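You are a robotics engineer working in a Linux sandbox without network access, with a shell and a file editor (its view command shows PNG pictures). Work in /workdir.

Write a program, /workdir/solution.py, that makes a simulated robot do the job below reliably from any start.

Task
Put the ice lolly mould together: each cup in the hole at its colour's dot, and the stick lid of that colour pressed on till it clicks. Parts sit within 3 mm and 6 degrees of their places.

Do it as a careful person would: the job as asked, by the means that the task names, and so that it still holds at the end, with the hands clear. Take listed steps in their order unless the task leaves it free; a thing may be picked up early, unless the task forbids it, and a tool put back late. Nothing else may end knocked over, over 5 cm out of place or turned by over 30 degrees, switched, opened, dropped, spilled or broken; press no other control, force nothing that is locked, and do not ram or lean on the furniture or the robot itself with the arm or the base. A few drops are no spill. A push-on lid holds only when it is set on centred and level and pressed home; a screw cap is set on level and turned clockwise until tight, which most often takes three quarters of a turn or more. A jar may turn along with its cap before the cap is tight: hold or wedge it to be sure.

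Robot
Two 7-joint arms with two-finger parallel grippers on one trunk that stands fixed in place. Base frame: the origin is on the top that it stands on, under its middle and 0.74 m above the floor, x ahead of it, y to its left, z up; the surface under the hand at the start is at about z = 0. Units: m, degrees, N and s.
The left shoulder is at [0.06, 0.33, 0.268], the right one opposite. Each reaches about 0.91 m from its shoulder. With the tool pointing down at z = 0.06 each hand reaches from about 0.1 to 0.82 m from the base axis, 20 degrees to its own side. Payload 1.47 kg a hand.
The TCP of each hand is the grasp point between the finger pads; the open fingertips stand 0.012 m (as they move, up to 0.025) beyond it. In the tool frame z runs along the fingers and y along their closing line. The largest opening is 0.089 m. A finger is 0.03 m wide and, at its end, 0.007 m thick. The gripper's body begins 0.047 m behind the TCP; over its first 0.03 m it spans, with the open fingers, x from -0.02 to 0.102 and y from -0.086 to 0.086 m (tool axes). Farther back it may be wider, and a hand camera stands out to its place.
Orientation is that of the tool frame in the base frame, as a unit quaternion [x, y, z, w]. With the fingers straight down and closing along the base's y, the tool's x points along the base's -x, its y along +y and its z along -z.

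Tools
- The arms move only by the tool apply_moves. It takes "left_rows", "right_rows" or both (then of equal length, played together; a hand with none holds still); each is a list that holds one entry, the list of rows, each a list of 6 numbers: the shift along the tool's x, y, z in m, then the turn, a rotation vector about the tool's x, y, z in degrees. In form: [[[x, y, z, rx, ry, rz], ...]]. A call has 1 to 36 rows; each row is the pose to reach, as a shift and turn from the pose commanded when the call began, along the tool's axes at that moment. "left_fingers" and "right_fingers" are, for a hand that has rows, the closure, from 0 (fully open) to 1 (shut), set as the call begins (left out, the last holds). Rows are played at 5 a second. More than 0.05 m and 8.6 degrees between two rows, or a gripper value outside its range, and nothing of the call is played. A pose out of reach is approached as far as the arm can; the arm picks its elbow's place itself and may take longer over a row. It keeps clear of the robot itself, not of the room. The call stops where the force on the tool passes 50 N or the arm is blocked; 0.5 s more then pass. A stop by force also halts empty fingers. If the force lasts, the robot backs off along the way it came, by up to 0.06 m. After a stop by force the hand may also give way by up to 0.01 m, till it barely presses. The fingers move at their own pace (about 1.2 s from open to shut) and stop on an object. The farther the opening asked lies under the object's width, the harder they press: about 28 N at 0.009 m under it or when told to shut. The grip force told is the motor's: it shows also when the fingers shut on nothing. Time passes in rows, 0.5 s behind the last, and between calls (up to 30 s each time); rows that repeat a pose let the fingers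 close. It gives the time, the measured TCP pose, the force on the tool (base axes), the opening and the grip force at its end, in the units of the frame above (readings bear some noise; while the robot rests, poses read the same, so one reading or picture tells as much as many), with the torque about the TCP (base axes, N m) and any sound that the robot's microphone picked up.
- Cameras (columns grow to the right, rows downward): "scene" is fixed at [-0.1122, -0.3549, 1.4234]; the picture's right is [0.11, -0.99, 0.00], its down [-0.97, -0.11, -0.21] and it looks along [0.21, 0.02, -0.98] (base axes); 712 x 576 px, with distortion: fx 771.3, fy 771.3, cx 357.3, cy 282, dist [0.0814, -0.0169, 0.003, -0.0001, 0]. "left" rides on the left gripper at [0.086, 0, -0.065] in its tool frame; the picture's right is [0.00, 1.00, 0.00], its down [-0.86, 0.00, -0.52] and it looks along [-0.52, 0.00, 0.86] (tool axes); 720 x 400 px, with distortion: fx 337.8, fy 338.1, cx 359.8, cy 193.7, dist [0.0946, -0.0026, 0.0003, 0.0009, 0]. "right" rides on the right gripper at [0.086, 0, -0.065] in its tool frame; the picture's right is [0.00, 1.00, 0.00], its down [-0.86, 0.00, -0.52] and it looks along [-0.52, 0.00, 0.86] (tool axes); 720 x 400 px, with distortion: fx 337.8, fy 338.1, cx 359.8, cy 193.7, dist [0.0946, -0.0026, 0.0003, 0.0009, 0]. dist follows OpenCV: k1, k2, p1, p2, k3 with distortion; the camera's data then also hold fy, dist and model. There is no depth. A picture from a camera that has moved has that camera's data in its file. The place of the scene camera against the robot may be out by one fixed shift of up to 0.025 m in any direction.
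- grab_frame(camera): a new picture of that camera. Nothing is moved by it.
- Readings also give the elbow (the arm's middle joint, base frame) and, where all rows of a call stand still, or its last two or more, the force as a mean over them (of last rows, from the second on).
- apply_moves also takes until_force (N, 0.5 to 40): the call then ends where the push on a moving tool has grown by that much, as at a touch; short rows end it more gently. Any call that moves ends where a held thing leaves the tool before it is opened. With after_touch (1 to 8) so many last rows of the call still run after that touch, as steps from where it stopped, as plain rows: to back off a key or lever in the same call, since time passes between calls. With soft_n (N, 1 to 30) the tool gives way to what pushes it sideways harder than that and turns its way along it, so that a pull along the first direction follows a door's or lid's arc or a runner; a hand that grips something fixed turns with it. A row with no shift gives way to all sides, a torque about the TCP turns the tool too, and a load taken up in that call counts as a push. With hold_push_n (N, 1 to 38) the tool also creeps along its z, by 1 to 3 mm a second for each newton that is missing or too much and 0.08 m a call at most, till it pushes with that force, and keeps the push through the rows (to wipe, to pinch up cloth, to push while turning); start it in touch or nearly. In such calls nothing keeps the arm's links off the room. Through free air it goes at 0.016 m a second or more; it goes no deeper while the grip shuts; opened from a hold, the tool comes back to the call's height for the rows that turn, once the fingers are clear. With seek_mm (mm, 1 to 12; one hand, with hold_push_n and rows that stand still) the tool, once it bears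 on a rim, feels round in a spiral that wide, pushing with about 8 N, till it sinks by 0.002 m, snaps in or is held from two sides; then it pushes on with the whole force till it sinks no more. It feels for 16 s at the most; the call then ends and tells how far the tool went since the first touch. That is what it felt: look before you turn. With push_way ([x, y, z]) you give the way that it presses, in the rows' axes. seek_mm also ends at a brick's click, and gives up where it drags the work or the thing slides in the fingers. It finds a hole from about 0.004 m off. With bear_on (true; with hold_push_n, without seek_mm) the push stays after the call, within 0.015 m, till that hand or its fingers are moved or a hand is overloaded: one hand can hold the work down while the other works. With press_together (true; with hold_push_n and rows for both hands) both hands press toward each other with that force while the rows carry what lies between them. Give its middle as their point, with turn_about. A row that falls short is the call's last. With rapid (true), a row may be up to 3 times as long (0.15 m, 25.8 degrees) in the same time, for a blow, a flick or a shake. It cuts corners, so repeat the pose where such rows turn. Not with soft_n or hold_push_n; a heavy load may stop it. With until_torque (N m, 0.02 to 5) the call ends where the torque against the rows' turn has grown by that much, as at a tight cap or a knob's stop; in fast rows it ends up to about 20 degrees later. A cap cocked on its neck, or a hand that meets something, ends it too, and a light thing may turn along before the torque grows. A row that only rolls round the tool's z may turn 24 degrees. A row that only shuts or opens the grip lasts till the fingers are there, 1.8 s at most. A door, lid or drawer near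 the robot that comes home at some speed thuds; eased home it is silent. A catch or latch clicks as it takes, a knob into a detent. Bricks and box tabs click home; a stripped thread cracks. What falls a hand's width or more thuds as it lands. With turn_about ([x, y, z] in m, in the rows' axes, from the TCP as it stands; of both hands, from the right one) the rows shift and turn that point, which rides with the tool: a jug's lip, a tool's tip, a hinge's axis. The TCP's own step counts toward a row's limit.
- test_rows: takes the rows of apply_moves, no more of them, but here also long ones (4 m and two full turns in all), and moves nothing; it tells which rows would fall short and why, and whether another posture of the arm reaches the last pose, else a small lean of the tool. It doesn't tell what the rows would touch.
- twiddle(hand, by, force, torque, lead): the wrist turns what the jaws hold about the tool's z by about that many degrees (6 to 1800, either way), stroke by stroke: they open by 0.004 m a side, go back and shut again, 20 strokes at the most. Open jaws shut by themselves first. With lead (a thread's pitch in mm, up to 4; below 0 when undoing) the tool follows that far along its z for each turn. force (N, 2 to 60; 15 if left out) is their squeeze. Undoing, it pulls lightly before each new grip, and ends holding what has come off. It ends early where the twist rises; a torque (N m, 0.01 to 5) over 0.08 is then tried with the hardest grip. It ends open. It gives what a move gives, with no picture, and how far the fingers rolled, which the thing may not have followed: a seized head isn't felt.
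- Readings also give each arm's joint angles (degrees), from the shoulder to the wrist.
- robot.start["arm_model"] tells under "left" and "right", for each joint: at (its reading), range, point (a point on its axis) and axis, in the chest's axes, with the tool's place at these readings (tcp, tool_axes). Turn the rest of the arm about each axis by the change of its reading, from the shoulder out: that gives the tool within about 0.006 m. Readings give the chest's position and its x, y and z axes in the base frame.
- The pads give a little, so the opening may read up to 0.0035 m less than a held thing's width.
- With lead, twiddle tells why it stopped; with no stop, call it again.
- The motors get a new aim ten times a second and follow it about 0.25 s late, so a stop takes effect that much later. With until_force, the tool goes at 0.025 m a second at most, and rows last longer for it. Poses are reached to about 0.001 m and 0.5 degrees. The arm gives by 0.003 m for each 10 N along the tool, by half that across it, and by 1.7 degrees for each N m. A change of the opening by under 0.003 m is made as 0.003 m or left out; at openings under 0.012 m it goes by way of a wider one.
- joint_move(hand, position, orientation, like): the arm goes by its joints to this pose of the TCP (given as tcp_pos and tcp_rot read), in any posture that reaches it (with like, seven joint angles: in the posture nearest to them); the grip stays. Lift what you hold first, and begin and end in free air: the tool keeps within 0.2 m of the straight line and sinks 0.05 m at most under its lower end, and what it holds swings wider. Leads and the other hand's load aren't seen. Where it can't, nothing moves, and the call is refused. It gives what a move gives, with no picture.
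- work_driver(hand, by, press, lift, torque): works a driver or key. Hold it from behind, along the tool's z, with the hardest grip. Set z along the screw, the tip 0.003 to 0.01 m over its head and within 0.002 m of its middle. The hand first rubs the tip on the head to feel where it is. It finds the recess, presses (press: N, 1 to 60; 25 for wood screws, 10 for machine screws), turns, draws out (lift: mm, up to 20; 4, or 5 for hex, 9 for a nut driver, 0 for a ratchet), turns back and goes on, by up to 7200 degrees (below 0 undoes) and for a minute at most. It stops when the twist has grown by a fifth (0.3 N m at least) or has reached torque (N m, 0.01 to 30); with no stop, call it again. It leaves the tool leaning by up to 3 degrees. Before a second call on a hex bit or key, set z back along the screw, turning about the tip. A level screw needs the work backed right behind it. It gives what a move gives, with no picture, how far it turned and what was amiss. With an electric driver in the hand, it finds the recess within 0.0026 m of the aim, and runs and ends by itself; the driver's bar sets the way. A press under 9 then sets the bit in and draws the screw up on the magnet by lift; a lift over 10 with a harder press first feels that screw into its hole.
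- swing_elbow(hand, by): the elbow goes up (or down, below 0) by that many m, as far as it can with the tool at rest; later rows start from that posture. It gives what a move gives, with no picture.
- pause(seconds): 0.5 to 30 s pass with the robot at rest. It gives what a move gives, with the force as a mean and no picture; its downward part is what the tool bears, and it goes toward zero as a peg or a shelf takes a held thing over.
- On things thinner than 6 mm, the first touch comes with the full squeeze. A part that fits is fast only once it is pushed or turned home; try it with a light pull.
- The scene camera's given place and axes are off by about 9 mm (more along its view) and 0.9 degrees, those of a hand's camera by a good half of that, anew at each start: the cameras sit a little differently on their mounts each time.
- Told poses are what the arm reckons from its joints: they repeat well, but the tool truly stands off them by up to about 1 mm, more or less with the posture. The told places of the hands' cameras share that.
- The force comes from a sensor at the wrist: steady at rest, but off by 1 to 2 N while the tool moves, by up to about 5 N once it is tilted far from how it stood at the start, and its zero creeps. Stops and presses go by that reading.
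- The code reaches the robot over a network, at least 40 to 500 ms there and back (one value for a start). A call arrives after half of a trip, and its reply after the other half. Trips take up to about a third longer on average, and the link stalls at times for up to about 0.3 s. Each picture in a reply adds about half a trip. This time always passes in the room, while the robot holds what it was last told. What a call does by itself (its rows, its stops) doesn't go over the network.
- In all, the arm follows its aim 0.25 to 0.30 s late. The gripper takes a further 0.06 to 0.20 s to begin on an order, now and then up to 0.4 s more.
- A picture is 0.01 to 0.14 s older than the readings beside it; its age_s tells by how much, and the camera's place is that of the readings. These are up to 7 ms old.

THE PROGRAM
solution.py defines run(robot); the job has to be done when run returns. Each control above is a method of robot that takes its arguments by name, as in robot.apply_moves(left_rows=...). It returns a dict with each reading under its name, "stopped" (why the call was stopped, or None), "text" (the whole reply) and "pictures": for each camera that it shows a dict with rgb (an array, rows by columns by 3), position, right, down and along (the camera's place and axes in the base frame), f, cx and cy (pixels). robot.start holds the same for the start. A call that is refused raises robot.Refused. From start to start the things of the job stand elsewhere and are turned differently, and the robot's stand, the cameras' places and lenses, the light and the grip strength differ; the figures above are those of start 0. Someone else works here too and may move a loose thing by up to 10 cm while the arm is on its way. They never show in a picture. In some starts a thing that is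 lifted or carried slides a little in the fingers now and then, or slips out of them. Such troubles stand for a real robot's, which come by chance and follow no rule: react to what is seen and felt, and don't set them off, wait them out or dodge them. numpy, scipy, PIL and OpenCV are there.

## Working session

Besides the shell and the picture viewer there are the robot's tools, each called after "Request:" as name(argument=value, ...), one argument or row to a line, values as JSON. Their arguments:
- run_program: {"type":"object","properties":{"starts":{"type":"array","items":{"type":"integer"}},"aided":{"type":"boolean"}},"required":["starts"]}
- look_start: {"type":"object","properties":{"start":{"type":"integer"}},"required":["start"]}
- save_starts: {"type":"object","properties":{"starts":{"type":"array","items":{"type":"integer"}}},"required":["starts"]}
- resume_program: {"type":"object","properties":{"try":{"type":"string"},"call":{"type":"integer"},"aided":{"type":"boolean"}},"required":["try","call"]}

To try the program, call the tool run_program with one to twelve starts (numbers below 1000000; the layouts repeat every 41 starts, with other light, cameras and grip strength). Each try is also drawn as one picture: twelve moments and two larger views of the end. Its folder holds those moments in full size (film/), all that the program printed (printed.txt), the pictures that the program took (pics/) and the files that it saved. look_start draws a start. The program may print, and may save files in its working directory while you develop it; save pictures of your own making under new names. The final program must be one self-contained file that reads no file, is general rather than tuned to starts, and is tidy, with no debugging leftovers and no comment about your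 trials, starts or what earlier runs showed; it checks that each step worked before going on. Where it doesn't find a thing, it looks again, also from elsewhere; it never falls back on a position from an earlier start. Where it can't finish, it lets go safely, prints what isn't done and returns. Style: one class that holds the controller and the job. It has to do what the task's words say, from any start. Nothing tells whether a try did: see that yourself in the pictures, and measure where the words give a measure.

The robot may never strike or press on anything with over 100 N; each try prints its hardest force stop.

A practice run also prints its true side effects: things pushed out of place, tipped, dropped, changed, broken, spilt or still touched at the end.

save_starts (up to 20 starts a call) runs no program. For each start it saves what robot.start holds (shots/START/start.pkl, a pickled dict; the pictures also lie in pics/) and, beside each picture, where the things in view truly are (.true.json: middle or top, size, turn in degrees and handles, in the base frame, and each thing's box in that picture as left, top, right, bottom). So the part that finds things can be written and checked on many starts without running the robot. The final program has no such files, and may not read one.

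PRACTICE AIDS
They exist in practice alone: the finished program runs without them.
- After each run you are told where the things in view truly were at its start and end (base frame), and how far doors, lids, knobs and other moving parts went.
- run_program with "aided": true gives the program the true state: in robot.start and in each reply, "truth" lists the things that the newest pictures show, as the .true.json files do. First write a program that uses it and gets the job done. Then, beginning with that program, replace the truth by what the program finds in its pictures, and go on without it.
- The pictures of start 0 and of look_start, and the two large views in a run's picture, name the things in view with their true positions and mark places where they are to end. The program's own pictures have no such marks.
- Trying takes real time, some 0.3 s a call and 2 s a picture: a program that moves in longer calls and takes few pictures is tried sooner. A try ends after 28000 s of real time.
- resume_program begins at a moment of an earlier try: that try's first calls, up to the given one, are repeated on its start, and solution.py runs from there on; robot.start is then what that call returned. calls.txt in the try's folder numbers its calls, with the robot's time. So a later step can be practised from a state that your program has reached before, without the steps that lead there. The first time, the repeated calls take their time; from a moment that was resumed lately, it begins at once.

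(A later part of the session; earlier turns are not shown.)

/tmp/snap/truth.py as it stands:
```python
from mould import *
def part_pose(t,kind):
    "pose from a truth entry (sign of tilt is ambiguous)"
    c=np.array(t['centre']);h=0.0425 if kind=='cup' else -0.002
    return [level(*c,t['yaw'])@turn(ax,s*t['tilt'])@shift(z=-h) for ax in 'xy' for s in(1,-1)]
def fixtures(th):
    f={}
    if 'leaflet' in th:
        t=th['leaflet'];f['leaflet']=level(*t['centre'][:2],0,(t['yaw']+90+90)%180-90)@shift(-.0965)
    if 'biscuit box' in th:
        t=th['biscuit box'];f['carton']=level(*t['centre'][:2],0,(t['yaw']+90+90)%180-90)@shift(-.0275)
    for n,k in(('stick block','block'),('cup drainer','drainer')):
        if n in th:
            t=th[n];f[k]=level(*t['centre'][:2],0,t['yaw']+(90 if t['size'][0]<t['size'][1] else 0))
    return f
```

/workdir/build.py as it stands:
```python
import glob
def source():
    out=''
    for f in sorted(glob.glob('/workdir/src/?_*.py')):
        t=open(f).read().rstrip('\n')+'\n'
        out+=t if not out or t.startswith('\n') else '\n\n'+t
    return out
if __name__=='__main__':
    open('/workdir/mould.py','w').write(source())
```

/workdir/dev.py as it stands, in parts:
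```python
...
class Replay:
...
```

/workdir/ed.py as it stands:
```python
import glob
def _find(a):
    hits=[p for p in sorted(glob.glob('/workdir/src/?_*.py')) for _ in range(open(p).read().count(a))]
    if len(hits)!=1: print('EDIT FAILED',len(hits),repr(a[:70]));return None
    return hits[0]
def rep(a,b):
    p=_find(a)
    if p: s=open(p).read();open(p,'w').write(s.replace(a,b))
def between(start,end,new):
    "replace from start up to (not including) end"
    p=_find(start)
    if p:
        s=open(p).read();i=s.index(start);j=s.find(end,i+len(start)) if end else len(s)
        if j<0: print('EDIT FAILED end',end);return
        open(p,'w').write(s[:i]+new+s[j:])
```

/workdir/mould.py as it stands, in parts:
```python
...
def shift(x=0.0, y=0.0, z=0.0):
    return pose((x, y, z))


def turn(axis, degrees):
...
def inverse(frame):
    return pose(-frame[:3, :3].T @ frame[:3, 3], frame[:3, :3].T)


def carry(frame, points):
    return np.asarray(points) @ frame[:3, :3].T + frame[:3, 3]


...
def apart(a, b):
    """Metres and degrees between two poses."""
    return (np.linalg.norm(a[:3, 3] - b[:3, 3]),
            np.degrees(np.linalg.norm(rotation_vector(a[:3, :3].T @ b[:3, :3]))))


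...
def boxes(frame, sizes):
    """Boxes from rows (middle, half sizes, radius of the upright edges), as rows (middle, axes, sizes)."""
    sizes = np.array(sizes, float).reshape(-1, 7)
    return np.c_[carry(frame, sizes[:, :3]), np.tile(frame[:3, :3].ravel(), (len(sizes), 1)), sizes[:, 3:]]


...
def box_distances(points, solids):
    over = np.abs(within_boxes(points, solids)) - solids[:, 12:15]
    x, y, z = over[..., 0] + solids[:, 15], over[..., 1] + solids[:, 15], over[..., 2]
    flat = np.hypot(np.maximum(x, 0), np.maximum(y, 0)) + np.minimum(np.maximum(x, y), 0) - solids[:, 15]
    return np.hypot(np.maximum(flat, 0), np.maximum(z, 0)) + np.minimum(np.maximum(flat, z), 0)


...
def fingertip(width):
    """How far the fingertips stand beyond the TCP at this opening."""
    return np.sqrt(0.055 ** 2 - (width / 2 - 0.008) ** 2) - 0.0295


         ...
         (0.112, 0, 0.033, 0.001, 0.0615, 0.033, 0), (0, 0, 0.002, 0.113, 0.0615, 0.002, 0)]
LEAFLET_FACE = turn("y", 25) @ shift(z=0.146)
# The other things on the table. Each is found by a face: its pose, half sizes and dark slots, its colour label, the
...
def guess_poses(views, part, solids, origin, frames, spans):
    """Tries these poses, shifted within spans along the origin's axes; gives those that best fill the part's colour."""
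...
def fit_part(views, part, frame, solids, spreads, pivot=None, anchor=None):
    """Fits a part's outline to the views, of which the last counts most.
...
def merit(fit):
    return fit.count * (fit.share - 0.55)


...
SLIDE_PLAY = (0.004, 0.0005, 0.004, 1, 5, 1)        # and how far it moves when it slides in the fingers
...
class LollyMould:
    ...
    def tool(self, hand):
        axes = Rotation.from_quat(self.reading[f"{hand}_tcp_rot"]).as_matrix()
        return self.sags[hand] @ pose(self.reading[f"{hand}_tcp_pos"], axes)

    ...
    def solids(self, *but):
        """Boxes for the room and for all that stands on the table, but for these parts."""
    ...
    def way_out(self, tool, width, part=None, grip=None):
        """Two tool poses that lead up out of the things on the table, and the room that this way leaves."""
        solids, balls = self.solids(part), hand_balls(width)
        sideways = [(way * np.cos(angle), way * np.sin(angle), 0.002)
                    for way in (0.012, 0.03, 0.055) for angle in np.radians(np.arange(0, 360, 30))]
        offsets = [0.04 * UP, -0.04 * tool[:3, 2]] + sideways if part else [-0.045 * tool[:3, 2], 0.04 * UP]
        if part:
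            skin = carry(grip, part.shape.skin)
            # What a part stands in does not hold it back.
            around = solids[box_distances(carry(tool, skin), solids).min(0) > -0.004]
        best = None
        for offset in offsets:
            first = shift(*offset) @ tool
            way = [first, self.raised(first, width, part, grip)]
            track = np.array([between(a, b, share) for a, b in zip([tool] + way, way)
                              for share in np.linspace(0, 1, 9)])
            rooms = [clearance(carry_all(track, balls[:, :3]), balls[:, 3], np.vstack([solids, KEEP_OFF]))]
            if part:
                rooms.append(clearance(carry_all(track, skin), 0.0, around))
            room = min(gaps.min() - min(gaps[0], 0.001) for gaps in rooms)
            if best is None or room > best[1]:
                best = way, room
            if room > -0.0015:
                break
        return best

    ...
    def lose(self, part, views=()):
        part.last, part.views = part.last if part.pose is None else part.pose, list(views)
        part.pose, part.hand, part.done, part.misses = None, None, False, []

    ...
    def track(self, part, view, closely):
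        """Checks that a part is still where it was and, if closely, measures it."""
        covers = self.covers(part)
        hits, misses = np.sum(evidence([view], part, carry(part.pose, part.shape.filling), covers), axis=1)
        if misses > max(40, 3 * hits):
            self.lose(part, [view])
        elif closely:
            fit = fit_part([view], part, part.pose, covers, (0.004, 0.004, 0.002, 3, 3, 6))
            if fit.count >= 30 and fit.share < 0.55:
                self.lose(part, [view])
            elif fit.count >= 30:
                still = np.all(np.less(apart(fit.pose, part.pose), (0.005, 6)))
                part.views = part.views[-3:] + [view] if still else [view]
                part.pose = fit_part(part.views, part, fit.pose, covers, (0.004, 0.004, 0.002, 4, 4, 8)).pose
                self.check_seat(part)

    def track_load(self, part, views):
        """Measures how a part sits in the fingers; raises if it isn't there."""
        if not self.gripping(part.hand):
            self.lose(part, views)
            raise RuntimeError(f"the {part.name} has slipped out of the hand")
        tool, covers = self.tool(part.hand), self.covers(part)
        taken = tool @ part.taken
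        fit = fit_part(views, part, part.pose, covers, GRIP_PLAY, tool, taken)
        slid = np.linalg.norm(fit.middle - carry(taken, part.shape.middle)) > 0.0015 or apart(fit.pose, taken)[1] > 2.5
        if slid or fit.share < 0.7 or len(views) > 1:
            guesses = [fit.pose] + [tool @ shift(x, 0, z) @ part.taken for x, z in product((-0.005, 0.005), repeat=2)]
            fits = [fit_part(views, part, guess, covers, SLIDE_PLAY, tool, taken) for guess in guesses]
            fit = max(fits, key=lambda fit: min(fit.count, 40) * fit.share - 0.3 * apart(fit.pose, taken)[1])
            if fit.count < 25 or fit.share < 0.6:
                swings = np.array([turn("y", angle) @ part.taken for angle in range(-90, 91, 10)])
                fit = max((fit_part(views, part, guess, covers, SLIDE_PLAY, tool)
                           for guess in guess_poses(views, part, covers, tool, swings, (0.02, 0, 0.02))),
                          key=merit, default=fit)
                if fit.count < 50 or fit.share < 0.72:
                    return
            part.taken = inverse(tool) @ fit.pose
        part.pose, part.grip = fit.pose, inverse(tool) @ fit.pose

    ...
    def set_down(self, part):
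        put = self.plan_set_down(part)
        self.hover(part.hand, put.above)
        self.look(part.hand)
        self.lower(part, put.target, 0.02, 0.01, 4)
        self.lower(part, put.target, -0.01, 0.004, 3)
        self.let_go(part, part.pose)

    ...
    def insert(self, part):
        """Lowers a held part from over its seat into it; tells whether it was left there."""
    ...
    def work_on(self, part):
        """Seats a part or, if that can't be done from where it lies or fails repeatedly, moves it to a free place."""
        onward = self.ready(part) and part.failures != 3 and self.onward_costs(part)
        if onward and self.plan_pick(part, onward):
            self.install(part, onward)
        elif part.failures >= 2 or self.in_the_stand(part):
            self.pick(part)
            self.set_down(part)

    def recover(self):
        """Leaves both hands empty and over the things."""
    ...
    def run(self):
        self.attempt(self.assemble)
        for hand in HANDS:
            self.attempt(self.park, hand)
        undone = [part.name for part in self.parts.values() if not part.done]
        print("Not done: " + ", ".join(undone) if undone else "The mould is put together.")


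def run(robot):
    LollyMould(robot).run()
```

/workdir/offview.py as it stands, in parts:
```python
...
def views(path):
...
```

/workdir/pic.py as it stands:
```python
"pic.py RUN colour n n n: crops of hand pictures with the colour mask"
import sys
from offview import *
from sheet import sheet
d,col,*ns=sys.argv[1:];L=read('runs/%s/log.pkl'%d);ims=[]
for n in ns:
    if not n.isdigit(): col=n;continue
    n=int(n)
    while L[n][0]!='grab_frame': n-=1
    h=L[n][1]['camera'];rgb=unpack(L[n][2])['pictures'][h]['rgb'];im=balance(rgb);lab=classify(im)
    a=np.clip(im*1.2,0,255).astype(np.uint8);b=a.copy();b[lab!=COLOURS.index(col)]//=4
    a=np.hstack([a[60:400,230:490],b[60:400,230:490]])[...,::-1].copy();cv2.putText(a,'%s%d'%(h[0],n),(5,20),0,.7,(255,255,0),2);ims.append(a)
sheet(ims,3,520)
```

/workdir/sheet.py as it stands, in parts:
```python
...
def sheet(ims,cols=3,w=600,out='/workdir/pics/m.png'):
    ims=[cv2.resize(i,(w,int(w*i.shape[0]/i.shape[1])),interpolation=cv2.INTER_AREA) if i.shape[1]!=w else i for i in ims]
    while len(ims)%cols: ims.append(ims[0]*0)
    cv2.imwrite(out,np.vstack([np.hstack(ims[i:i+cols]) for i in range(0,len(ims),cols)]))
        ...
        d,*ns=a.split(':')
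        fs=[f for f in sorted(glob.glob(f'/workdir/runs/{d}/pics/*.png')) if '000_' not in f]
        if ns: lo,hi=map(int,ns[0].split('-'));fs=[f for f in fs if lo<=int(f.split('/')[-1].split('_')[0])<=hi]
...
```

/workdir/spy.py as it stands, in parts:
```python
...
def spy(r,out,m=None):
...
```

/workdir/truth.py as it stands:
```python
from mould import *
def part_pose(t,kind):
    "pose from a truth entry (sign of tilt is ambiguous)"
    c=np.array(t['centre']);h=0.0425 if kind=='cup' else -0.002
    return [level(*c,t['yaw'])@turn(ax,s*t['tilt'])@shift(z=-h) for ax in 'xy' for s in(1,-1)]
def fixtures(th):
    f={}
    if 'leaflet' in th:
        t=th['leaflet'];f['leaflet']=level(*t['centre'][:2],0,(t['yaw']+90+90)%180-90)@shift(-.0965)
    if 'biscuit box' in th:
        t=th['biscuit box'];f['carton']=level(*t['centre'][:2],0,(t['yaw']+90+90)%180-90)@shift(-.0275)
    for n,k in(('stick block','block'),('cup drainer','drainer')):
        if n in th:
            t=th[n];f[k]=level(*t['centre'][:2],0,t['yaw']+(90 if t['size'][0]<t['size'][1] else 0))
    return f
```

View /workdir/pics/m.png

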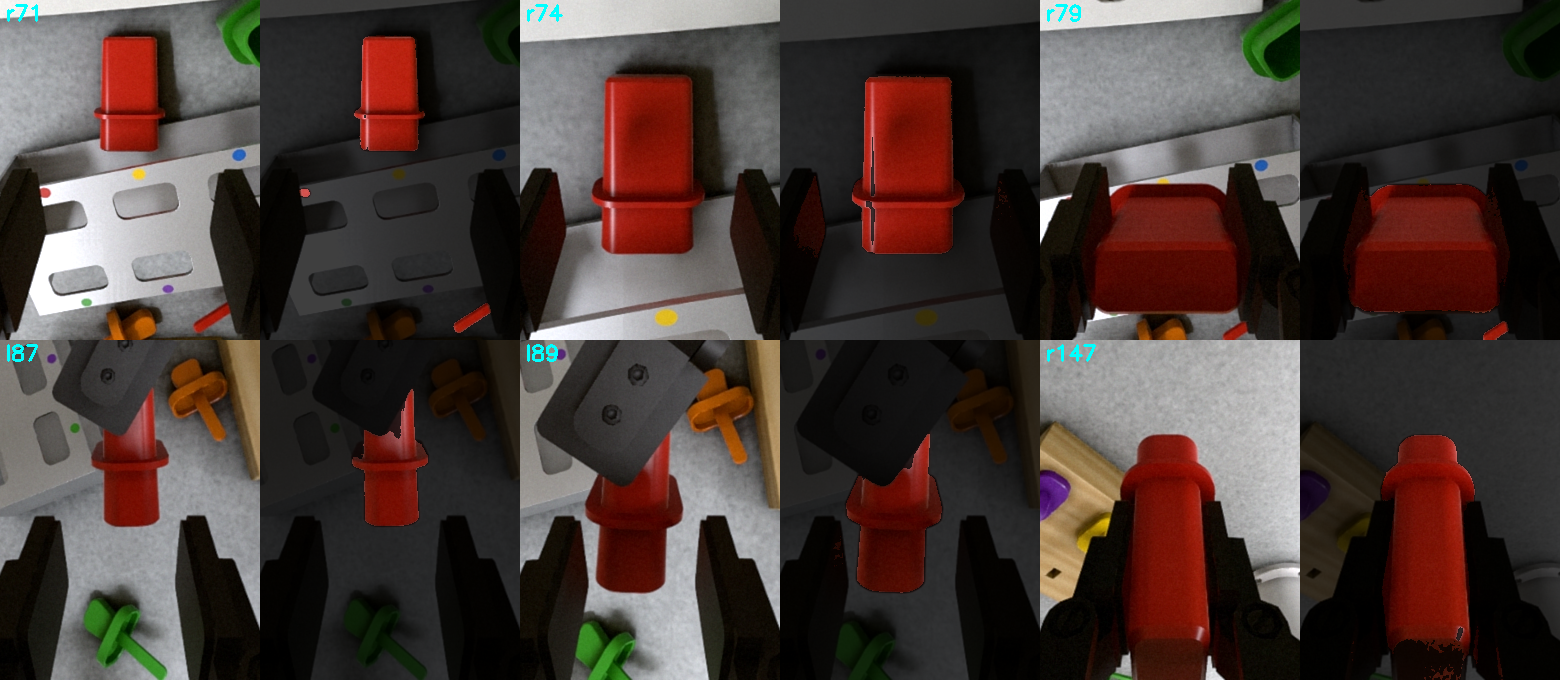

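```bash
cd /workdir && cat > /tmp/e2.py <<'EOF'
from ed import *
rep('''            # What a part stands in does not hold it back.
            around = solids[box_distances(carry(tool, skin), solids).min(0) > -0.004]
''','''            # What a part stands in does not hold it back.
            around = np.vstack([solids, boxes(self.stand, OVERHANG)])
            around = around[box_distances(carry(tool, skin), around).min(0) > -0.004]
''')
rep('''LEAFLET_FACE = ''','''OVERHANG = (0, 0, 0.079, 0.115, 0.0635, 0.015, 0)       # the stand's plate, made too thick for a path to skip it
LEAFLET_FACE = ''')
rep('''                swings = np.array([turn("y", angle) @ part.taken for angle in range(-90, 91, 10)])
                fit = max((fit_part(views, part, guess, covers, SLIDE_PLAY, tool)
                           for guess in guess_poses(views, part, covers, tool, swings, (0.02, 0, 0.02))),
                          key=merit, default=fit)
''','''                swings = np.array([turn("y", angle) @ inverse(part.grasp.tool) for angle in range(-120, 121, 10)])
                fit = max((fit_part(views, part, guess, covers, SLIDE_PLAY, tool)
                           for guess in guess_poses(views, part, covers, tool, swings, (0.02, 0, 0.02))),
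                          key=lambda fit: merit(fit) - 300 * apart(fit.pose @ part.grasp.tool, tool)[0], default=fit)
''')
rep('''            if fit.count >= 30 and fit.share < 0.55:
''','''            if fit.count >= 30 and (fit.share < 0.55 or carry(fit.pose, part.shape.corners)[:, 2].min() < -0.008):
''')
rep('''                        self.set_down(part)
                except RuntimeError''','''                        self.set_down(part)
                        self.lose(part, self.views[-1:])
                except RuntimeError''')
EOF
PYTHONPATH=. python /tmp/e2.py && python build.py && awk 'length>120' mould.py; cat dev.py | head -70
```

```text
"development harness: logs every call, for replay"
import os,sys,pickle,time,traceback
sys.path.insert(0,'/workdir')
import numpy as np,cv2
np.set_printoptions(precision=4,suppress=True,linewidth=170)
def pack(r):
    r=dict(r)
    if r.get('pictures'): r['pictures']={c:{**p,'rgb':cv2.imencode('.png',p['rgb'],[cv2.IMWRITE_PNG_COMPRESSION,1])[1]} for c,p in r['pictures'].items()}
    return r
def unpack(r):
    r=dict(r)
    if r.get('pictures'): r['pictures']={c:{**p,'rgb':cv2.imdecode(p['rgb'],1)} for c,p in r['pictures'].items()}
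    return r
class Tap:
    def __init__(s,robot):
        s._r=robot;s.start=robot.start;s.Refused=robot.Refused;s._f=open('log.pkl','wb');s.n=0;s.truth={};s.spent=0
        s._put('start',{},robot.start)
    def _put(s,name,kw,r):
        if isinstance(r,dict):
            for t in r.get('truth') or []: s.truth[t['name']]=t
        pickle.dump((name,kw,pack(r) if isinstance(r,dict) else r),s._f);s._f.flush()
    def __getattr__(s,name):
        def call(**kw):
            s.n+=1;t=time.time()
            try: r=getattr(s._r,name)(**kw)
            except s.Refused as e: s._put(name,kw,str(e));raise
            finally: s.spent+=time.time()-t
            s._put(name,kw,r);return r
        return call
def read(path):
    out=[]
    with open(path,'rb') as f:
        while True:
            try: out.append(pickle.load(f))
            except (EOFError,pickle.UnpicklingError): return out
class End(BaseException): pass
class Replay:
    class Refused(Exception): pass
    def __init__(s,path,strict=True):
        s.log=read(path);s.start=unpack(s.log[0][2]);s.n=0;s.truth={};s.strict=strict
    def __getattr__(s,name):
        def call(**kw):
            s.n+=1
            if s.n>=len(s.log): raise End('end of log')
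            n,k,r=s.log[s.n]
            if n!=name: raise End(f'diverged at {s.n}: {name} for {n}')
            if isinstance(r,str): raise s.Refused(r)
            for t in r.get('truth') or []: s.truth[t['name']]=t
            return unpack(r)
        return call
```

```bash
cd /workdir && cat > /tmp/r1.py <<'EOF'
import sys,os
sys.path.insert(0,'/workdir')
from spy import *
r=Replay('runs/024_start29/log.pkl');r.log=r.log[:90]
m=spy(r,sys.stdout)
f=m.way_out
def w(tool,*a):
    v=f(tool,*a)
    if len(a)>1 and a[1] and a[1].hand: print('way',((v[0][0]-tool)[:3,3]*1e3).round(),v[1])
    return v
m.way_out=w
try: m.run()
except End as e: print(e)
EOF
timeout 550 python /tmp/r1.py 2>&1 | tail -22 | cut -c1-160
```

```text
   0    0  survey
  48   84   fit_mount right True [ 1.6  7.  -4.4]
  64  113   fit_mount left True [ 3.7  2.9 11.1]
  64  113  work_on red cup
  64  113   plan_pick red cup right body @7 o0.061 c2.6 e[-0.5 -0.7  0.7] t82/82 y0
  64  113   plan_pick red cup right body @7 o0.061 c2.6 e[-0.5 -0.7  0.7] t82/82 y0
  71  157   plan_pick red cup right body @7 o0.061 c1.7 e[-0.  -0.   2.3] t82/82 y0
  76  169   take right red cup body w0.0428 e[-0.  -1.   0.7] t82/82 y0
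way [-26.  15.   2.] 0.0
  79  173   track_load red cup SLID n60 0.86 off [-5.3 41. ] ry-106 e[-0.2  1.  -4.7] t23/156 y-1
  79  173   hand_over red cup
  87  186    track_load red cup SLID n130 0.65 off [-8.8 40.1] ry-111 e[-2.2  0.3 -1.2] t68/112 y1
  89  190    track_load red cup SLID n228 0.86 off [-27.2   2.9] ry73 e[-0.6  0.5 -1.1] t113/112 y-1
end of log
```

```bash
cd /workdir && cat > /tmp/e3.py <<'EOF'
from ed import *
between('''                swings = np.array([turn("y", angle)''','''                if fit.count < 50''','''                fit = self.fit_swung(part, views, covers) or fit
''')
rep('''    def track_load(self, part, views):''','''    def fit_swung(self, part, views, covers):
        """The best fit of a held part that may have swung far about the fingertips, or None."""
        tips = shift(z=fingertip(part.grasp.width) - 0.006)
        pivot, held = self.tool(part.hand) @ tips, part.grasp.tool @ tips
        swings = np.array([turn("y", angle) @ inverse(held) for angle in range(-120, 121, 10)])
        return max((fit_part(views, part, guess, covers, SLIDE_PLAY, pivot)
                    for guess in guess_poses(views, part, covers, pivot, swings, (0.016, 0, 0.016))),
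                   key=lambda fit: merit(fit) - 300 * apart(fit.pose @ held, pivot)[0], default=None)

    def track_load(self, part, views):''')
EOF
PYTHONPATH=. python /tmp/e3.py && python build.py && timeout 550 python /tmp/r1.py 2>&1 | tail -7 | cut -c1-160; grep -lE 'SLID.*ry-?[2-9][0-9]' runs/0[12]*/trace.txt | head -20
```

```text
  76  169   take right red cup body w0.0428 e[-0.  -1.   0.7] t82/82 y0
way [-26.  15.   2.] 0.0
  79  173   track_load red cup SLID n51 0.88 off [-6.7 42.3] ry-105 e[-0.3 -0.5 -6.3] t23/156 y-1
  79  173   hand_over red cup
  87  186    track_load red cup SLID n128 0.65 off [-8.8 40.2] ry-111 e[-2.2  0.3 -1.2] t68/112 y0
  89  190    track_load red cup SLID n227 0.86 off [-27.3   3. ] ry73 e[-0.7  0.5 -1.2] t113/112 y-1
end of log
```

Request:
run_program(
  starts=[36,37,38,39,40,29],
  aided=true,
)

```text
start 36: the program ran to its end; ended at 833 s after 534 calls; force stops 0; side effects: none; picture: runs/025_start36/film.png
truly, at the start (base frame, m): lolly stand middle [0.391, -0.122, 0.033], turned 13.0 degrees; red lolly cup middle [0.34, 0.077, 0.048], turned -90.0 degrees; yellow lolly cup middle [0.27, 0.163, 0.048], turned -90.0 degrees; blue lolly cup middle [0.341, 0.276, 0.043], turned 116.0 degrees; green lolly cup middle [0.493, 0.007, 0.043], turned 23.0 degrees; purple lolly cup middle [0.34, 0.163, 0.048], turned -90.0 degrees; orange lolly cup middle [0.178, 0.093, 0.043], turned 76.0 degrees; red stick lid middle [0.528, -0.341, 0.02], turned -12.0 degrees; yellow stick lid middle [0.413, -0.563, 0.02], turned -121.0 degrees; blue stick lid middle [0.189, -0.523, 0.02], turned -109.0 degrees; green stick lid middle [0.226, -0.335, 0.054], turned -66.0 degrees; purple stick lid middle [0.401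, -0.401, 0.054], turned 82.0 degrees; orange stick lid middle [0.29, -0.307, 0.054], turned -66.0 degrees; stick block middle [0.307, -0.346, 0.028], turned -66.0 degrees; cup drainer middle [0.34, 0.12, 0.012], turned -90.0 degrees; leaflet middle [0.654, -0.038, 0.133], turned -93.0 degrees
truly, at the end (base frame, m): lolly stand middle [0.391, -0.122, 0.033], turned 13.0 degrees; red lolly cup middle [0.318, -0.106, 0.054], turned -167.0 degrees; yellow lolly cup middle [0.383, -0.091, 0.054], turned -166.0 degrees; blue lolly cup middle [0.45, -0.075, 0.054], turned -166.0 degrees; green lolly cup middle [0.331, -0.168, 0.054], turned 13.0 degrees; purple lolly cup middle [0.397, -0.153, 0.054], turned -167.0 degrees; orange lolly cup middle [0.465, -0.137, 0.054], turned 13.0 degrees; red stick lid middle [0.318, -0.106, 0.087], turned -168.0 degrees; yellow stick lid middle [0.383, -0.091, 0.087], turned -167.0 degrees; blue stick lid middle [0.45, -0.075, 0.087], turned 13.0 degrees; green stick lid middle [0.331, -0.168, 0.087], turned -166.0 degrees; purple stick lid middle [0.397, -0.153, 0.087], turned -166.0 degrees; orange stick lid middle [0.465, -0.137, 0.087], turned -168.0 degrees
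The mould is put together.
real 1171 (robot 1033) sim 833 calls 534

start 37: the program ran to its end; ended at 1152 s after 600 calls; force stops 0; side effects: none; picture: runs/025_start37/film.png
truly, at the start (base frame, m): lolly stand middle [0.301, -0.038, 0.033], turned -9.0 degrees; red lolly cup middle [0.34, 0.177, 0.048], turned -90.0 degrees; yellow lolly cup middle [0.292, 0.369, 0.043], turned 154.0 degrees; blue lolly cup middle [0.464, 0.338, 0.043], turned -166.0 degrees; green lolly cup middle [0.41, 0.117, 0.043], turned -168.0 degrees; purple lolly cup middle [0.34, 0.263, 0.048], turned -90.0 degrees; orange lolly cup middle [0.208, 0.11, 0.043], turned -107.0 degrees; red stick lid middle [0.472, -0.269, 0.02], turned -10.0 degrees; yellow stick lid middle [0.354, -0.39, 0.053], turned 95.0 degrees; blue stick lid middle [0.167, -0.396, 0.02], turned 47.0 degrees; green stick lid middle [0.149, -0.201, 0.02], turned 14.0 degrees; purple stick lid middle [0.434, -0.44, 0.02], turned -79.0 degrees; orange stick lid middle [0.35, -0.171, 0.02], turned 83.0 degrees; stick block middle [0.34, -0.3, 0.028], turned -90.0 degrees; leaflet middle [0.629, -0.077, 0.133], turned -89.0 degrees; cup drainer middle [0.34, 0.22, 0.012], turned -90.0 degrees
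truly, at the end (base frame, m): lolly stand middle [0.301, -0.039, 0.033], turned -9.0 degrees; red lolly cup middle [0.239, 0.004, 0.054], turned -9.0 degrees; yellow lolly cup middle [0.306, -0.009, 0.054], turned 171.0 degrees; blue lolly cup middle [0.373, -0.018, 0.054], turned 171.0 degrees; green lolly cup middle [0.229, -0.057, 0.054], turned 171.0 degrees; purple lolly cup middle [0.296, -0.069, 0.054], turned 172.0 degrees; orange lolly cup middle [0.363, -0.078, 0.054], turned 171.0 degrees; red stick lid middle [0.239, 0.004, 0.087], turned 171.0 degrees; yellow stick lid middle [0.306, -0.009, 0.087], turned 171.0 degrees; blue stick lid middle [0.373, -0.018, 0.087], turned -9.0 degrees; green stick lid middle [0.229, -0.057, 0.087], turned 171.0 degrees; purple stick lid middle [0.296, -0.069, 0.087], turned 170.0 degrees; orange stick lid middle [0.363, -0.078, 0.087], turned 170.0 degrees
the green lid is no longer where it was
the green lid is no longer where it was
the green lid is no longer where it was
The mould is put together.
real 1423 (robot 1286) sim 1151 calls 600

start 38: the program ran to its end; ended at 902 s after 463 calls; force stops 0; side effects: none; picture: runs/025_start38/film.png
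truly, at the start (base frame, m): lolly stand middle [0.264, -0.114, 0.033], turned -135.0 degrees; red lolly cup middle [0.327, 0.143, 0.048], turned -82.0 degrees; yellow lolly cup middle [0.088, 0.193, 0.043], turned -108.0 degrees; blue lolly cup middle [0.384, 0.238, 0.048], turned -82.0 degrees; green lolly cup middle [0.396, 0.153, 0.048], turned -82.0 degrees; purple lolly cup middle [0.303, 0.289, 0.043], turned -62.0 degrees; orange lolly cup middle [0.096, 0.051, 0.043], turned 0.0 degrees; red stick lid middle [0.396, -0.323, 0.053], turned 3.0 degrees; yellow stick lid middle [0.38, -0.514, 0.02], turned -115.0 degrees; blue stick lid middle [0.171, -0.506, 0.02], turned -88.0 degrees; green stick lid middle [0.215, -0.293, 0.054], turned -88.0 degrees; purple stick lid middle [0.357, -0.375, 0.054], turned -88.0 degrees; orange stick lid middle [0.285, -0.291, 0.054], turned -88.0 degrees; stick block middle [0.286, -0.334, 0.028], turned -88.0 degrees; leaflet middle [0.57, -0.193, 0.133], turned -99.0 degrees; cup drainer middle [0.321, 0.185, 0.012], turned -82.0 degrees
truly, at the end (base frame, m): lolly stand middle [0.264, -0.114, 0.033], turned -135.0 degrees; red lolly cup middle [0.333, -0.088, 0.054], turned -135.0 degrees; yellow lolly cup middle [0.285, -0.135, 0.054], turned 45.0 degrees; blue lolly cup middle [0.237, -0.183, 0.054], turned 45.0 degrees; purple lolly cup middle [0.242, -0.093, 0.054], turned 46.0 degrees; orange lolly cup middle [0.193, -0.14, 0.054], turned -135.0 degrees; yellow stick lid middle [0.285, -0.135, 0.087], turned -135.0 degrees; blue stick lid middle [0.237, -0.183, 0.087], turned -136.0 degrees; green stick lid middle [0.289, -0.044, 0.087], turned -135.0 degrees; purple stick lid middle [0.242, -0.093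, 0.087], turned -133.0 degrees; orange stick lid middle [0.193, -0.14, 0.087], turned 45.0 degrees
The mould is put together.
real 1179 (robot 1052) sim 902 calls 463

start 39: the program ran to its end; ended at 867 s after 493 calls; force stops 0; side effects: none; picture: runs/025_start39/film.png
truly, at the start (base frame, m): lolly stand middle [0.225, -0.056, 0.033], turned 82.0 degrees; red lolly cup middle [0.34, 0.127, 0.048], turned -90.0 degrees; yellow lolly cup middle [0.197, 0.237, 0.043], turned 17.0 degrees; blue lolly cup middle [0.488, 0.274, 0.043], turned -33.0 degrees; green lolly cup middle [0.41, 0.127, 0.048], turned -90.0 degrees; purple lolly cup middle [0.326, 0.325, 0.043], turned -159.0 degrees; orange lolly cup middle [0.179, 0.136, 0.043], turned 75.0 degrees; red stick lid middle [0.395, -0.149, 0.02], turned 126.0 degrees; yellow stick lid middle [0.34, -0.393, 0.054], turned -90.0 degrees; green stick lid middle [0.232, -0.293, 0.054], turned -1.0 degrees; purple stick lid middle [0.52, -0.419, 0.02], turned 83.0 degrees; orange stick lid middle [0.34, -0.234, 0.02], turned -68.0 degrees; stick block middle [0.34, -0.35, 0.028], turned -90.0 degrees; cup drainer middle [0.34, 0.17, 0.012], turned -90.0 degrees; leaflet middle [0.629, -0.094, 0.133], turned -92.0 degrees
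truly, at the end (base frame, m): lolly stand middle [0.225, -0.056, 0.033], turned 82.0 degrees; red lolly cup middle [0.184, -0.119, 0.054], turned -99.0 degrees; yellow lolly cup middle [0.194, -0.053, 0.054], turned 82.0 degrees; blue lolly cup middle [0.203, 0.016, 0.054], turned 81.0 degrees; green lolly cup middle [0.245, -0.129, 0.054], turned -98.0 degrees; purple lolly cup middle [0.255, -0.06, 0.054], turned -98.0 degrees; red stick lid middle [0.184, -0.119, 0.087], turned -99.0 degrees; yellow stick lid middle [0.194, -0.053, 0.087], turned 81.0 degrees; blue stick lid middle [0.203, 0.016, 0.087], turned -100.0 degrees; green stick lid middle [0.245, -0.129, 0.087], turned 82.0 degrees; purple stick lid middle [0.255, -0.06, 0.087], turned -99.0 degrees; orange stick lid middle [0.265, 0.006, 0.087], turned 81.0 degrees
The mould is put together.
real 1143 (robot 1000) sim 867 calls 493

start 40: the program ran to its end; ended at 753 s after 461 calls; force stops 0; side effects: none; picture: runs/025_start40/film.png
truly, at the start (base frame, m): lolly stand middle [0.336, -0.026, 0.033], turned 45.0 degrees; red lolly cup middle [0.364, 0.163, 0.048], turned -83.0 degrees; yellow lolly cup middle [0.126, 0.227, 0.043], turned 9.0 degrees; blue lolly cup middle [0.458, 0.32, 0.043], turned 57.0 degrees; green lolly cup middle [0.433, 0.172, 0.048], turned -83.0 degrees; purple lolly cup middle [0.292, 0.366, 0.043], turned 72.0 degrees; orange lolly cup middle [0.24, 0.16, 0.043], turned -158.0 degrees; red stick lid middle [0.428, -0.241, 0.054], turned -89.0 degrees; yellow stick lid middle [0.36, -0.328, 0.054], turned -89.0 degrees; blue stick lid middle [0.235, -0.42, 0.02], turned -103.0 degrees; green stick lid middle [0.08, -0.17, 0.02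], turned -63.0 degrees; purple stick lid middle [0.522, -0.364, 0.02], turned -129.0 degrees; orange stick lid middle [0.358, -0.242, 0.054], turned -89.0 degrees; stick block middle [0.359, -0.285, 0.028], turned -89.0 degrees; leaflet middle [0.61, 0.043, 0.133], turned -95.0 degrees; cup drainer middle [0.358, 0.206, 0.012], turned -83.0 degrees
truly, at the end (base frame, m): lolly stand middle [0.336, -0.026, 0.033], turned 45.0 degrees; red lolly cup middle [0.266, -0.053, 0.054], turned -136.0 degrees; yellow lolly cup middle [0.315, -0.005, 0.054], turned 45.0 degrees; blue lolly cup middle [0.362, 0.045, 0.054], turned 45.0 degrees; green lolly cup middle [0.309, -0.097, 0.054], turned -137.0 degrees; purple lolly cup middle [0.357, -0.047, 0.054], turned -135.0 degrees; orange lolly cup middle [0.406, -0.001, 0.054], turned 44.0 degrees; red stick lid middle [0.266, -0.053, 0.087], turned -137.0 degrees; yellow stick lid middle [0.315, -0.005, 0.087], turned 45.0 degrees; blue stick lid middle [0.362, 0.045, 0.087], turned 44.0 degrees; green stick lid middle [0.309, -0.097, 0.087], turned 44.0 degrees; purple stick lid middle [0.357, -0.047, 0.087], turned 45.0 degrees; orange stick lid middle [0.406, -0.001, 0.087], turned -137.0 degrees
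The mould is put together.
real 1012 (robot 879) sim 753 calls 461

start 29: the program ran to its end; ended at 1174 s after 659 calls; force stops 0; side effects: none; picture: runs/025_start29/film.png
truly, at the start (base frame, m): lolly stand middle [0.372, 0.032, 0.033], turned 8.0 degrees; red lolly cup middle [0.361, 0.128, 0.015], turned 175.0 degrees; yellow lolly cup middle [0.26, 0.411, 0.015], turned 10.0 degrees; blue lolly cup middle [0.463, 0.294, 0.043], turned -99.0 degrees; green lolly cup middle [0.448, 0.178, 0.043], turned -149.0 degrees; purple lolly cup middle [0.429, 0.409, 0.043], turned -33.0 degrees; orange lolly cup middle [0.189, 0.184, 0.043], turned -147.0 degrees; red stick lid middle [0.446, -0.099, 0.02], turned 109.0 degrees; yellow stick lid middle [0.34, -0.293, 0.054], turned -90.0 degrees; blue stick lid middle [0.069, -0.219, 0.02], turned -70.0 degrees; green stick lid middle [0.122, -0.027, 0.02], turned 142.0 degrees; purple stick lid middle [0.41, -0.293, 0.054], turned -90.0 degrees; orange stick lid middle [0.322, -0.142, 0.02], turned 103.0 degrees; cup drainer middle [0.34, 0.27, 0.012], turned -90.0 degrees; stick block middle [0.34, -0.25, 0.028], turned -90.0 degrees; leaflet middle [0.624, 0.058, 0.133], turned -87.0 degrees
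truly, at the end (base frame, m): lolly stand middle [0.372, 0.032, 0.033], turned 8.0 degrees; red lolly cup middle [0.3, 0.054, 0.054], turned 7.0 degrees; yellow lolly cup middle [0.367, 0.064, 0.054], turned 8.0 degrees; blue lolly cup middle [0.434, 0.073, 0.054], turned -172.0 degrees; green lolly cup middle [0.309, -0.009, 0.054], turned -172.0 degrees; purple lolly cup middle [0.376, 0.001, 0.054], turned 8.0 degrees; orange lolly cup middle [0.444, 0.011, 0.054], turned -172.0 degrees; red stick lid middle [0.3, 0.054, 0.087], turned -174.0 degrees; yellow stick lid middle [0.367, 0.064, 0.087], turned -172.0 degrees; blue stick lid middle [0.434, 0.073, 0.087], turned 7.0 degrees; green stick lid middle [0.309, -0.009, 0.087], turned -172.0 degrees; purple stick lid middle [0.376, 0.001, 0.087], turned 7.0 degrees; orange stick lid middle [0.444, 0.011, 0.087], turned -173.0 degrees
the purple cup has slipped out of the hand
the right hand missed the orange lid
The mould is put together.
real 1628 (robot 1486) sim 1174 calls 659
```

```bash
cd /workdir && grep -n 'green lid' runs/025_start37/trace.txt | cut -c1-150 | head -40; echo; grep -n -B6 -A8 'missed the orange' runs/025_start29/trace.txt | cut -c1-150 | head -36; grep -n -B5 -A3 'slipped' runs/025_start29/trace.txt | cut -c1-150 | head -12; grep -h BUG runs/025*/printed.txt
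```

```text
194: 463  885  work_on green lid
195: 463  885   plan_pick green lid right stick @27 o0.028 c3.0 e[ 0.6  0.1 -0.6] t108/108 y0
196: 463  885   plan_pick green lid right stick @27 o0.028 c3.0 e[ 0.6  0.1 -0.6] t108/108 y0
197: 471  900   plan_pick green lid right stick @27 o0.028 c2.2 e[-0.  1.  0.] t108/108 y-0
198: 474  908  !! work_on green lid the green lid is no longer where it was
200: 476  912  work_on green lid
201: 476  912   plan_pick green lid left stick @18 o0.028 c3.1 e[-1.8  4.4  0.3] t103/108 y7
202: 476  912   plan_pick green lid left stick @18 o0.028 c3.1 e[-1.8  4.4  0.3] t103/108 y7
203: 484  928   plan_pick green lid right stick @27 o0.028 c3.2 e[1.4 0.7 0.7] t108/108 y-0
204: 492  944   plan_pick green lid right stick @27 o0.028 c2.3 e[-0.1  1.4  0.3] t108/108 y-0
205: 495  952  !! work_on green lid the green lid is no longer where it was
207: 497  955  work_on green lid
208: 497  955   plan_pick green lid left stick @18 o0.028 c3.1 e[-1.9  4.1 -0.1] t103/108 y8
209: 497  955   plan_pick green lid left stick @18 o0.028 c3.1 e[-1.9  4.1 -0.1] t103/108 y8
210: 505  971   plan_pick green lid right stick @27 o0.028 c3.2 e[1.5 0.6 0.1] t108/108 y-0
211: 513  986   plan_pick green lid right stick @27 o0.028 c2.3 e[0.  1.3 0.3] t108/108 y-0
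212: 516  994  !! work_on green lid the green lid is no longer where it was
214: 518  997  work_on green lid
215: 518  997   plan_pick green lid right stick @38 o0.033 c1.2 e[-1.6  4.   0.1] t103/108 y7
216: 521 1001   plan_pick green lid right stick @35 o0.033 c0.5 e[-0.2  2.4  1.2] t108/108 y-0
217: 524 1005   plan_pick green lid right stick @36 o0.033 c0.5 e[0.2 2.5 0.9] t108/108 y0
218: 529 1019   take right green lid stick w0.0116 e[6.2 2.4 0. ] t108/107 y13
219: 532 1023   track_load green lid SLID n46 0.86 off [ 1.2 -0.2] ry1 e[-0.4  4.4  0.1] t108/107 y7
220: 532 1023   set_down green lid
221: 536 1029    track_load green lid same n46 0.90 off [1.3 1. ] ry0 e[ 3.5 -0.  -0.2] t108/108 y6
222: 537 1037    lower green lid 0.020 0.010 -> 0.0198 
223: 538 1039    lower green lid -0.010 0.004 -> 0.0003 STOP
224: 543 1046    let_go green lid False e[ 0.1 -0.3 -1.3] t108/108 y-0
225: 543 1046  work_on green lid
226: 543 1046   plan_pick green lid right skirt @12 o0.072 c2.5 e[ 0.1 -0.3 -1.3] t108/108 y-0
227: 543 1046   plan_pick green lid right skirt @12 o0.072 c2.5 e[ 0.1 -0.3 -1.3] t108/108 y-0
228: 546 1050   plan_pick green lid right skirt @12 o0.072 c1.8 e[-0.9  0.1 -2.9] t108/108 y-1
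229: 551 1063   take right green lid skirt w0.0525 e[-0.3 -0.2 -1. ] t108/108 y-1
230: 554 1067   track_load green lid same n67 0.85 off [-0.9  1. ] ry-1 e[-0.5 -0.1 -0.8] t107/108 y-1
231: 554 1067   hand_over green lid
232: 562 1080    track_load green lid SLID n130 0.93 off [-0.8  0.3] ry-1 e[-0.7  0.1 -0.7] t85/85 y-1
233: 564 1083    track_load green lid SLID n197 0.93 off [-0.6  0.2] ry-1 e[-0.6 -0.3 -0.5] t85/85 y-1
234: 566 1088    take left green lid handle w0.0119 e[-0.7 -0.2 -0.7] t85/85 y-1
235: 572 1100    track_load green lid same n65 0.70 off [-0.7 -0.1] ry0 e[-0.2  0.1 -0.4] t85/85 y-1
236: 576 1106    track_load green lid same n56 0.77 off [-0.4  1. ] ry1 e[ 0.9  0.2 -1.1] t0/1 y1

176- 407  757    press red lid clicks 3 F[ 2. -3.  0.] e[-0.7 -1.7 -1.2] t0/1 y2
177- 410  760    let_go red lid True e[ 0.3 -0.8 -0. ] t0/0 y2
178- 410  760  work_on orange lid
179- 410  760   plan_pick orange lid right stick @3 o0.017 c3.3 e[-0.1  0.2  0.2] t108/108 y-0
180- 410  760   plan_pick orange lid right stick @3 o0.017 c3.3 e[-0.1  0.2  0.2] t108/108 y-0
181- 417  774   plan_pick orange lid right stick @3 o0.017 c2.4 e[0.5 0.3 0.5] t108/108 y-0
182: 423  786   !! take right orange lid stick the right hand missed the orange lid
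183: 423  786  !! work_on orange lid the right hand missed the orange lid
184- 423  786  recover
185- 425  789  work_on orange lid
186- 425  789   plan_pick orange lid right stick @3 o0.017 c3.8 e[ 0.  -0.2 -0.1] t108/108 y-0
187- 425  789   plan_pick orange lid right stick @3 o0.017 c3.8 e[ 0.  -0.2 -0.1] t108/108 y-0
188- 427  790   plan_pick orange lid right stick @3 o0.017 c3.3 e[-0.   0.1 -0.6] t108/108 y-0
189- 432  802   take right orange lid stick w0.0109 e[-1.   0.3 -0.3] t108/107 y1
190- 435  806   track_load orange lid same n108 0.81 off [ 0.5 -0.4] ry0 e[ 0.2 -0.  -0.5] t107/107 y1
191- 435  806   hand_over orange lid
75- 200  389   plan_pick purple cup left neck @1 o0.044 c0.4 e[-0.4 -0.3 -1.2] t1/0 y0
76- 200  389   plan_pick purple cup left neck @1 o0.044 c0.4 e[-0.4 -0.3 -1.2] t1/0 y0
77- 204  398   plan_pick purple cup left neck @0 o0.044 c-0.5 e[-0.  -0.8 -1.1] t0/0 y0
78- 209  408   take left purple cup neck w0.0255 e[-0.2 -0.7 -1. ] t0/0 y0
79- 212  411    lose purple cup
80: 212  411   !! track_load purple cup the purple cup has slipped out of the hand
81: 212  411  !! work_on purple cup the purple cup has slipped out of the hand
82- 212  411  recover
83- 212  411  work_on purple cup
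84- 212  411   plan_pick purple cup left body @26 o0.061 c2.8 e[  1.1 -18.8  29. ] t167/83 y88
```

View /workdir/runs/025_start38/film.png

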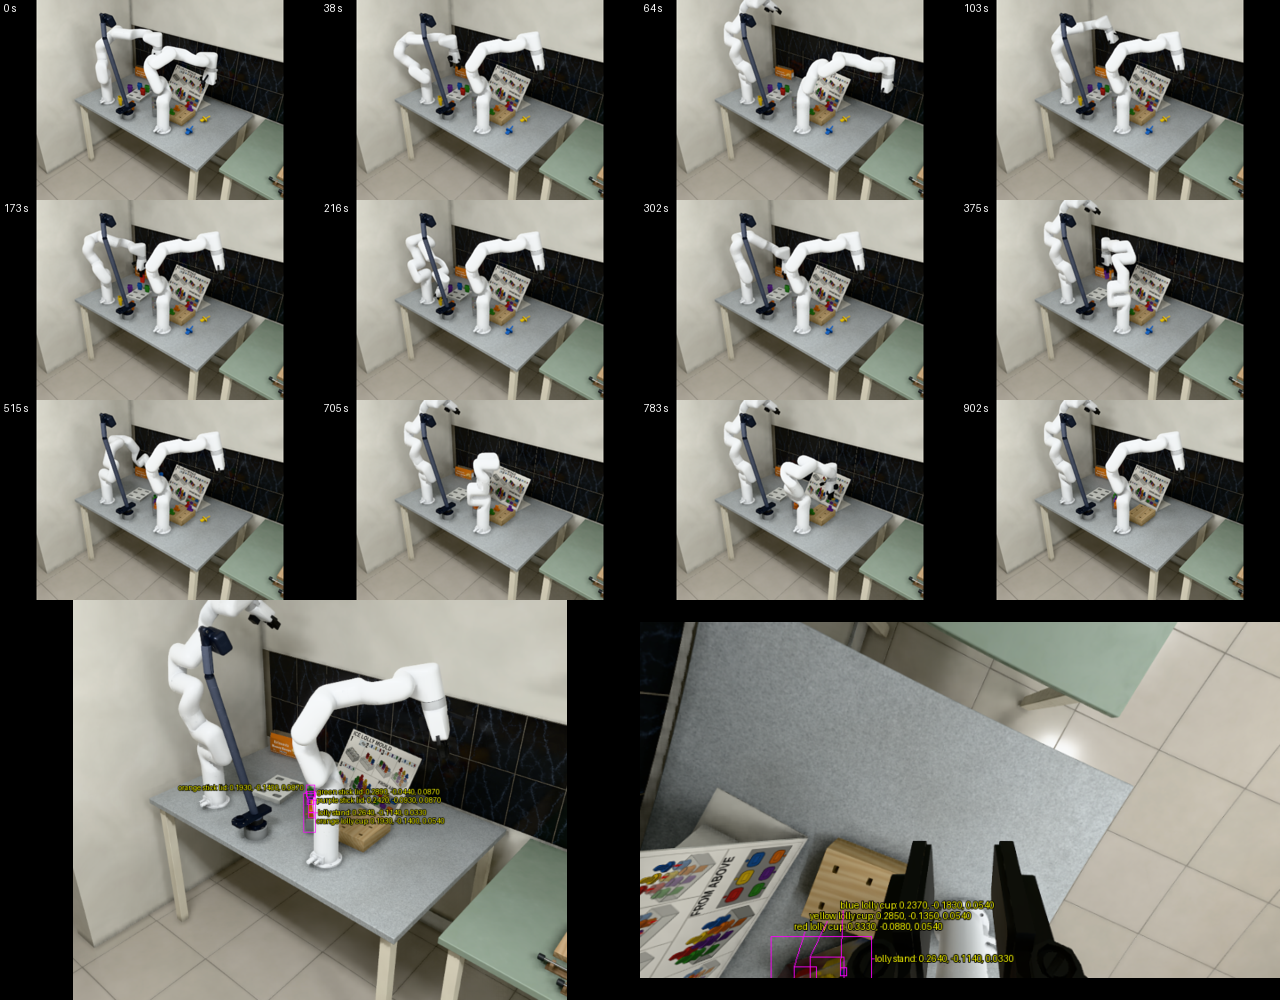

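```bash
cd /workdir && cat sheet.py && cat > last.py <<'EOF'
"last.py RUNDIR...: the last picture that each run took"
import sys,glob,cv2
from sheet import sheet
ims=[]
for d in sys.argv[1:]:
    p=sorted(glob.glob(d+'/pics/*.png'),key=lambda p:int(p.split('/')[-1].split('_')[0]))[-1];a=cv2.imread(p)[:,110:610].copy()
    cv2.putText(a,d.split('_')[-1],(5,20),0,.7,(255,255,0),2);ims.append(a)
sheet(ims,min(len(ims),3),500)
EOF
python last.py runs/025_start38 runs/025_start39 runs/024_start28 && cp pics/m.png pics/m2.png && python pic.py 025_start37 green 471 474 484 495 524 527
```

```text
import sys,glob,cv2,numpy as np
def sheet(ims,cols=3,w=600,out='/workdir/pics/m.png'):
    ims=[cv2.resize(i,(w,int(w*i.shape[0]/i.shape[1])),interpolation=cv2.INTER_AREA) if i.shape[1]!=w else i for i in ims]
    while len(ims)%cols: ims.append(ims[0]*0)
    cv2.imwrite(out,np.vstack([np.hstack(ims[i:i+cols]) for i in range(0,len(ims),cols)]))
if __name__=='__main__':
    ims=[]
    for a in sys.argv[1:]:
        d,*ns=a.split(':')
        fs=[f for f in sorted(glob.glob(f'/workdir/runs/{d}/pics/*.png')) if '000_' not in f]
        if ns: lo,hi=map(int,ns[0].split('-'));fs=[f for f in fs if lo<=int(f.split('/')[-1].split('_')[0])<=hi]
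        for f in fs:
            im=cv2.imread(f);cv2.putText(im,f.split('/')[-1][:-4],(5,20),0,.7,(255,255,0),2);ims.append(im)
    sheet(ims,3 if len(ims)>4 else 2,600 if len(ims)>4 else 720)
```

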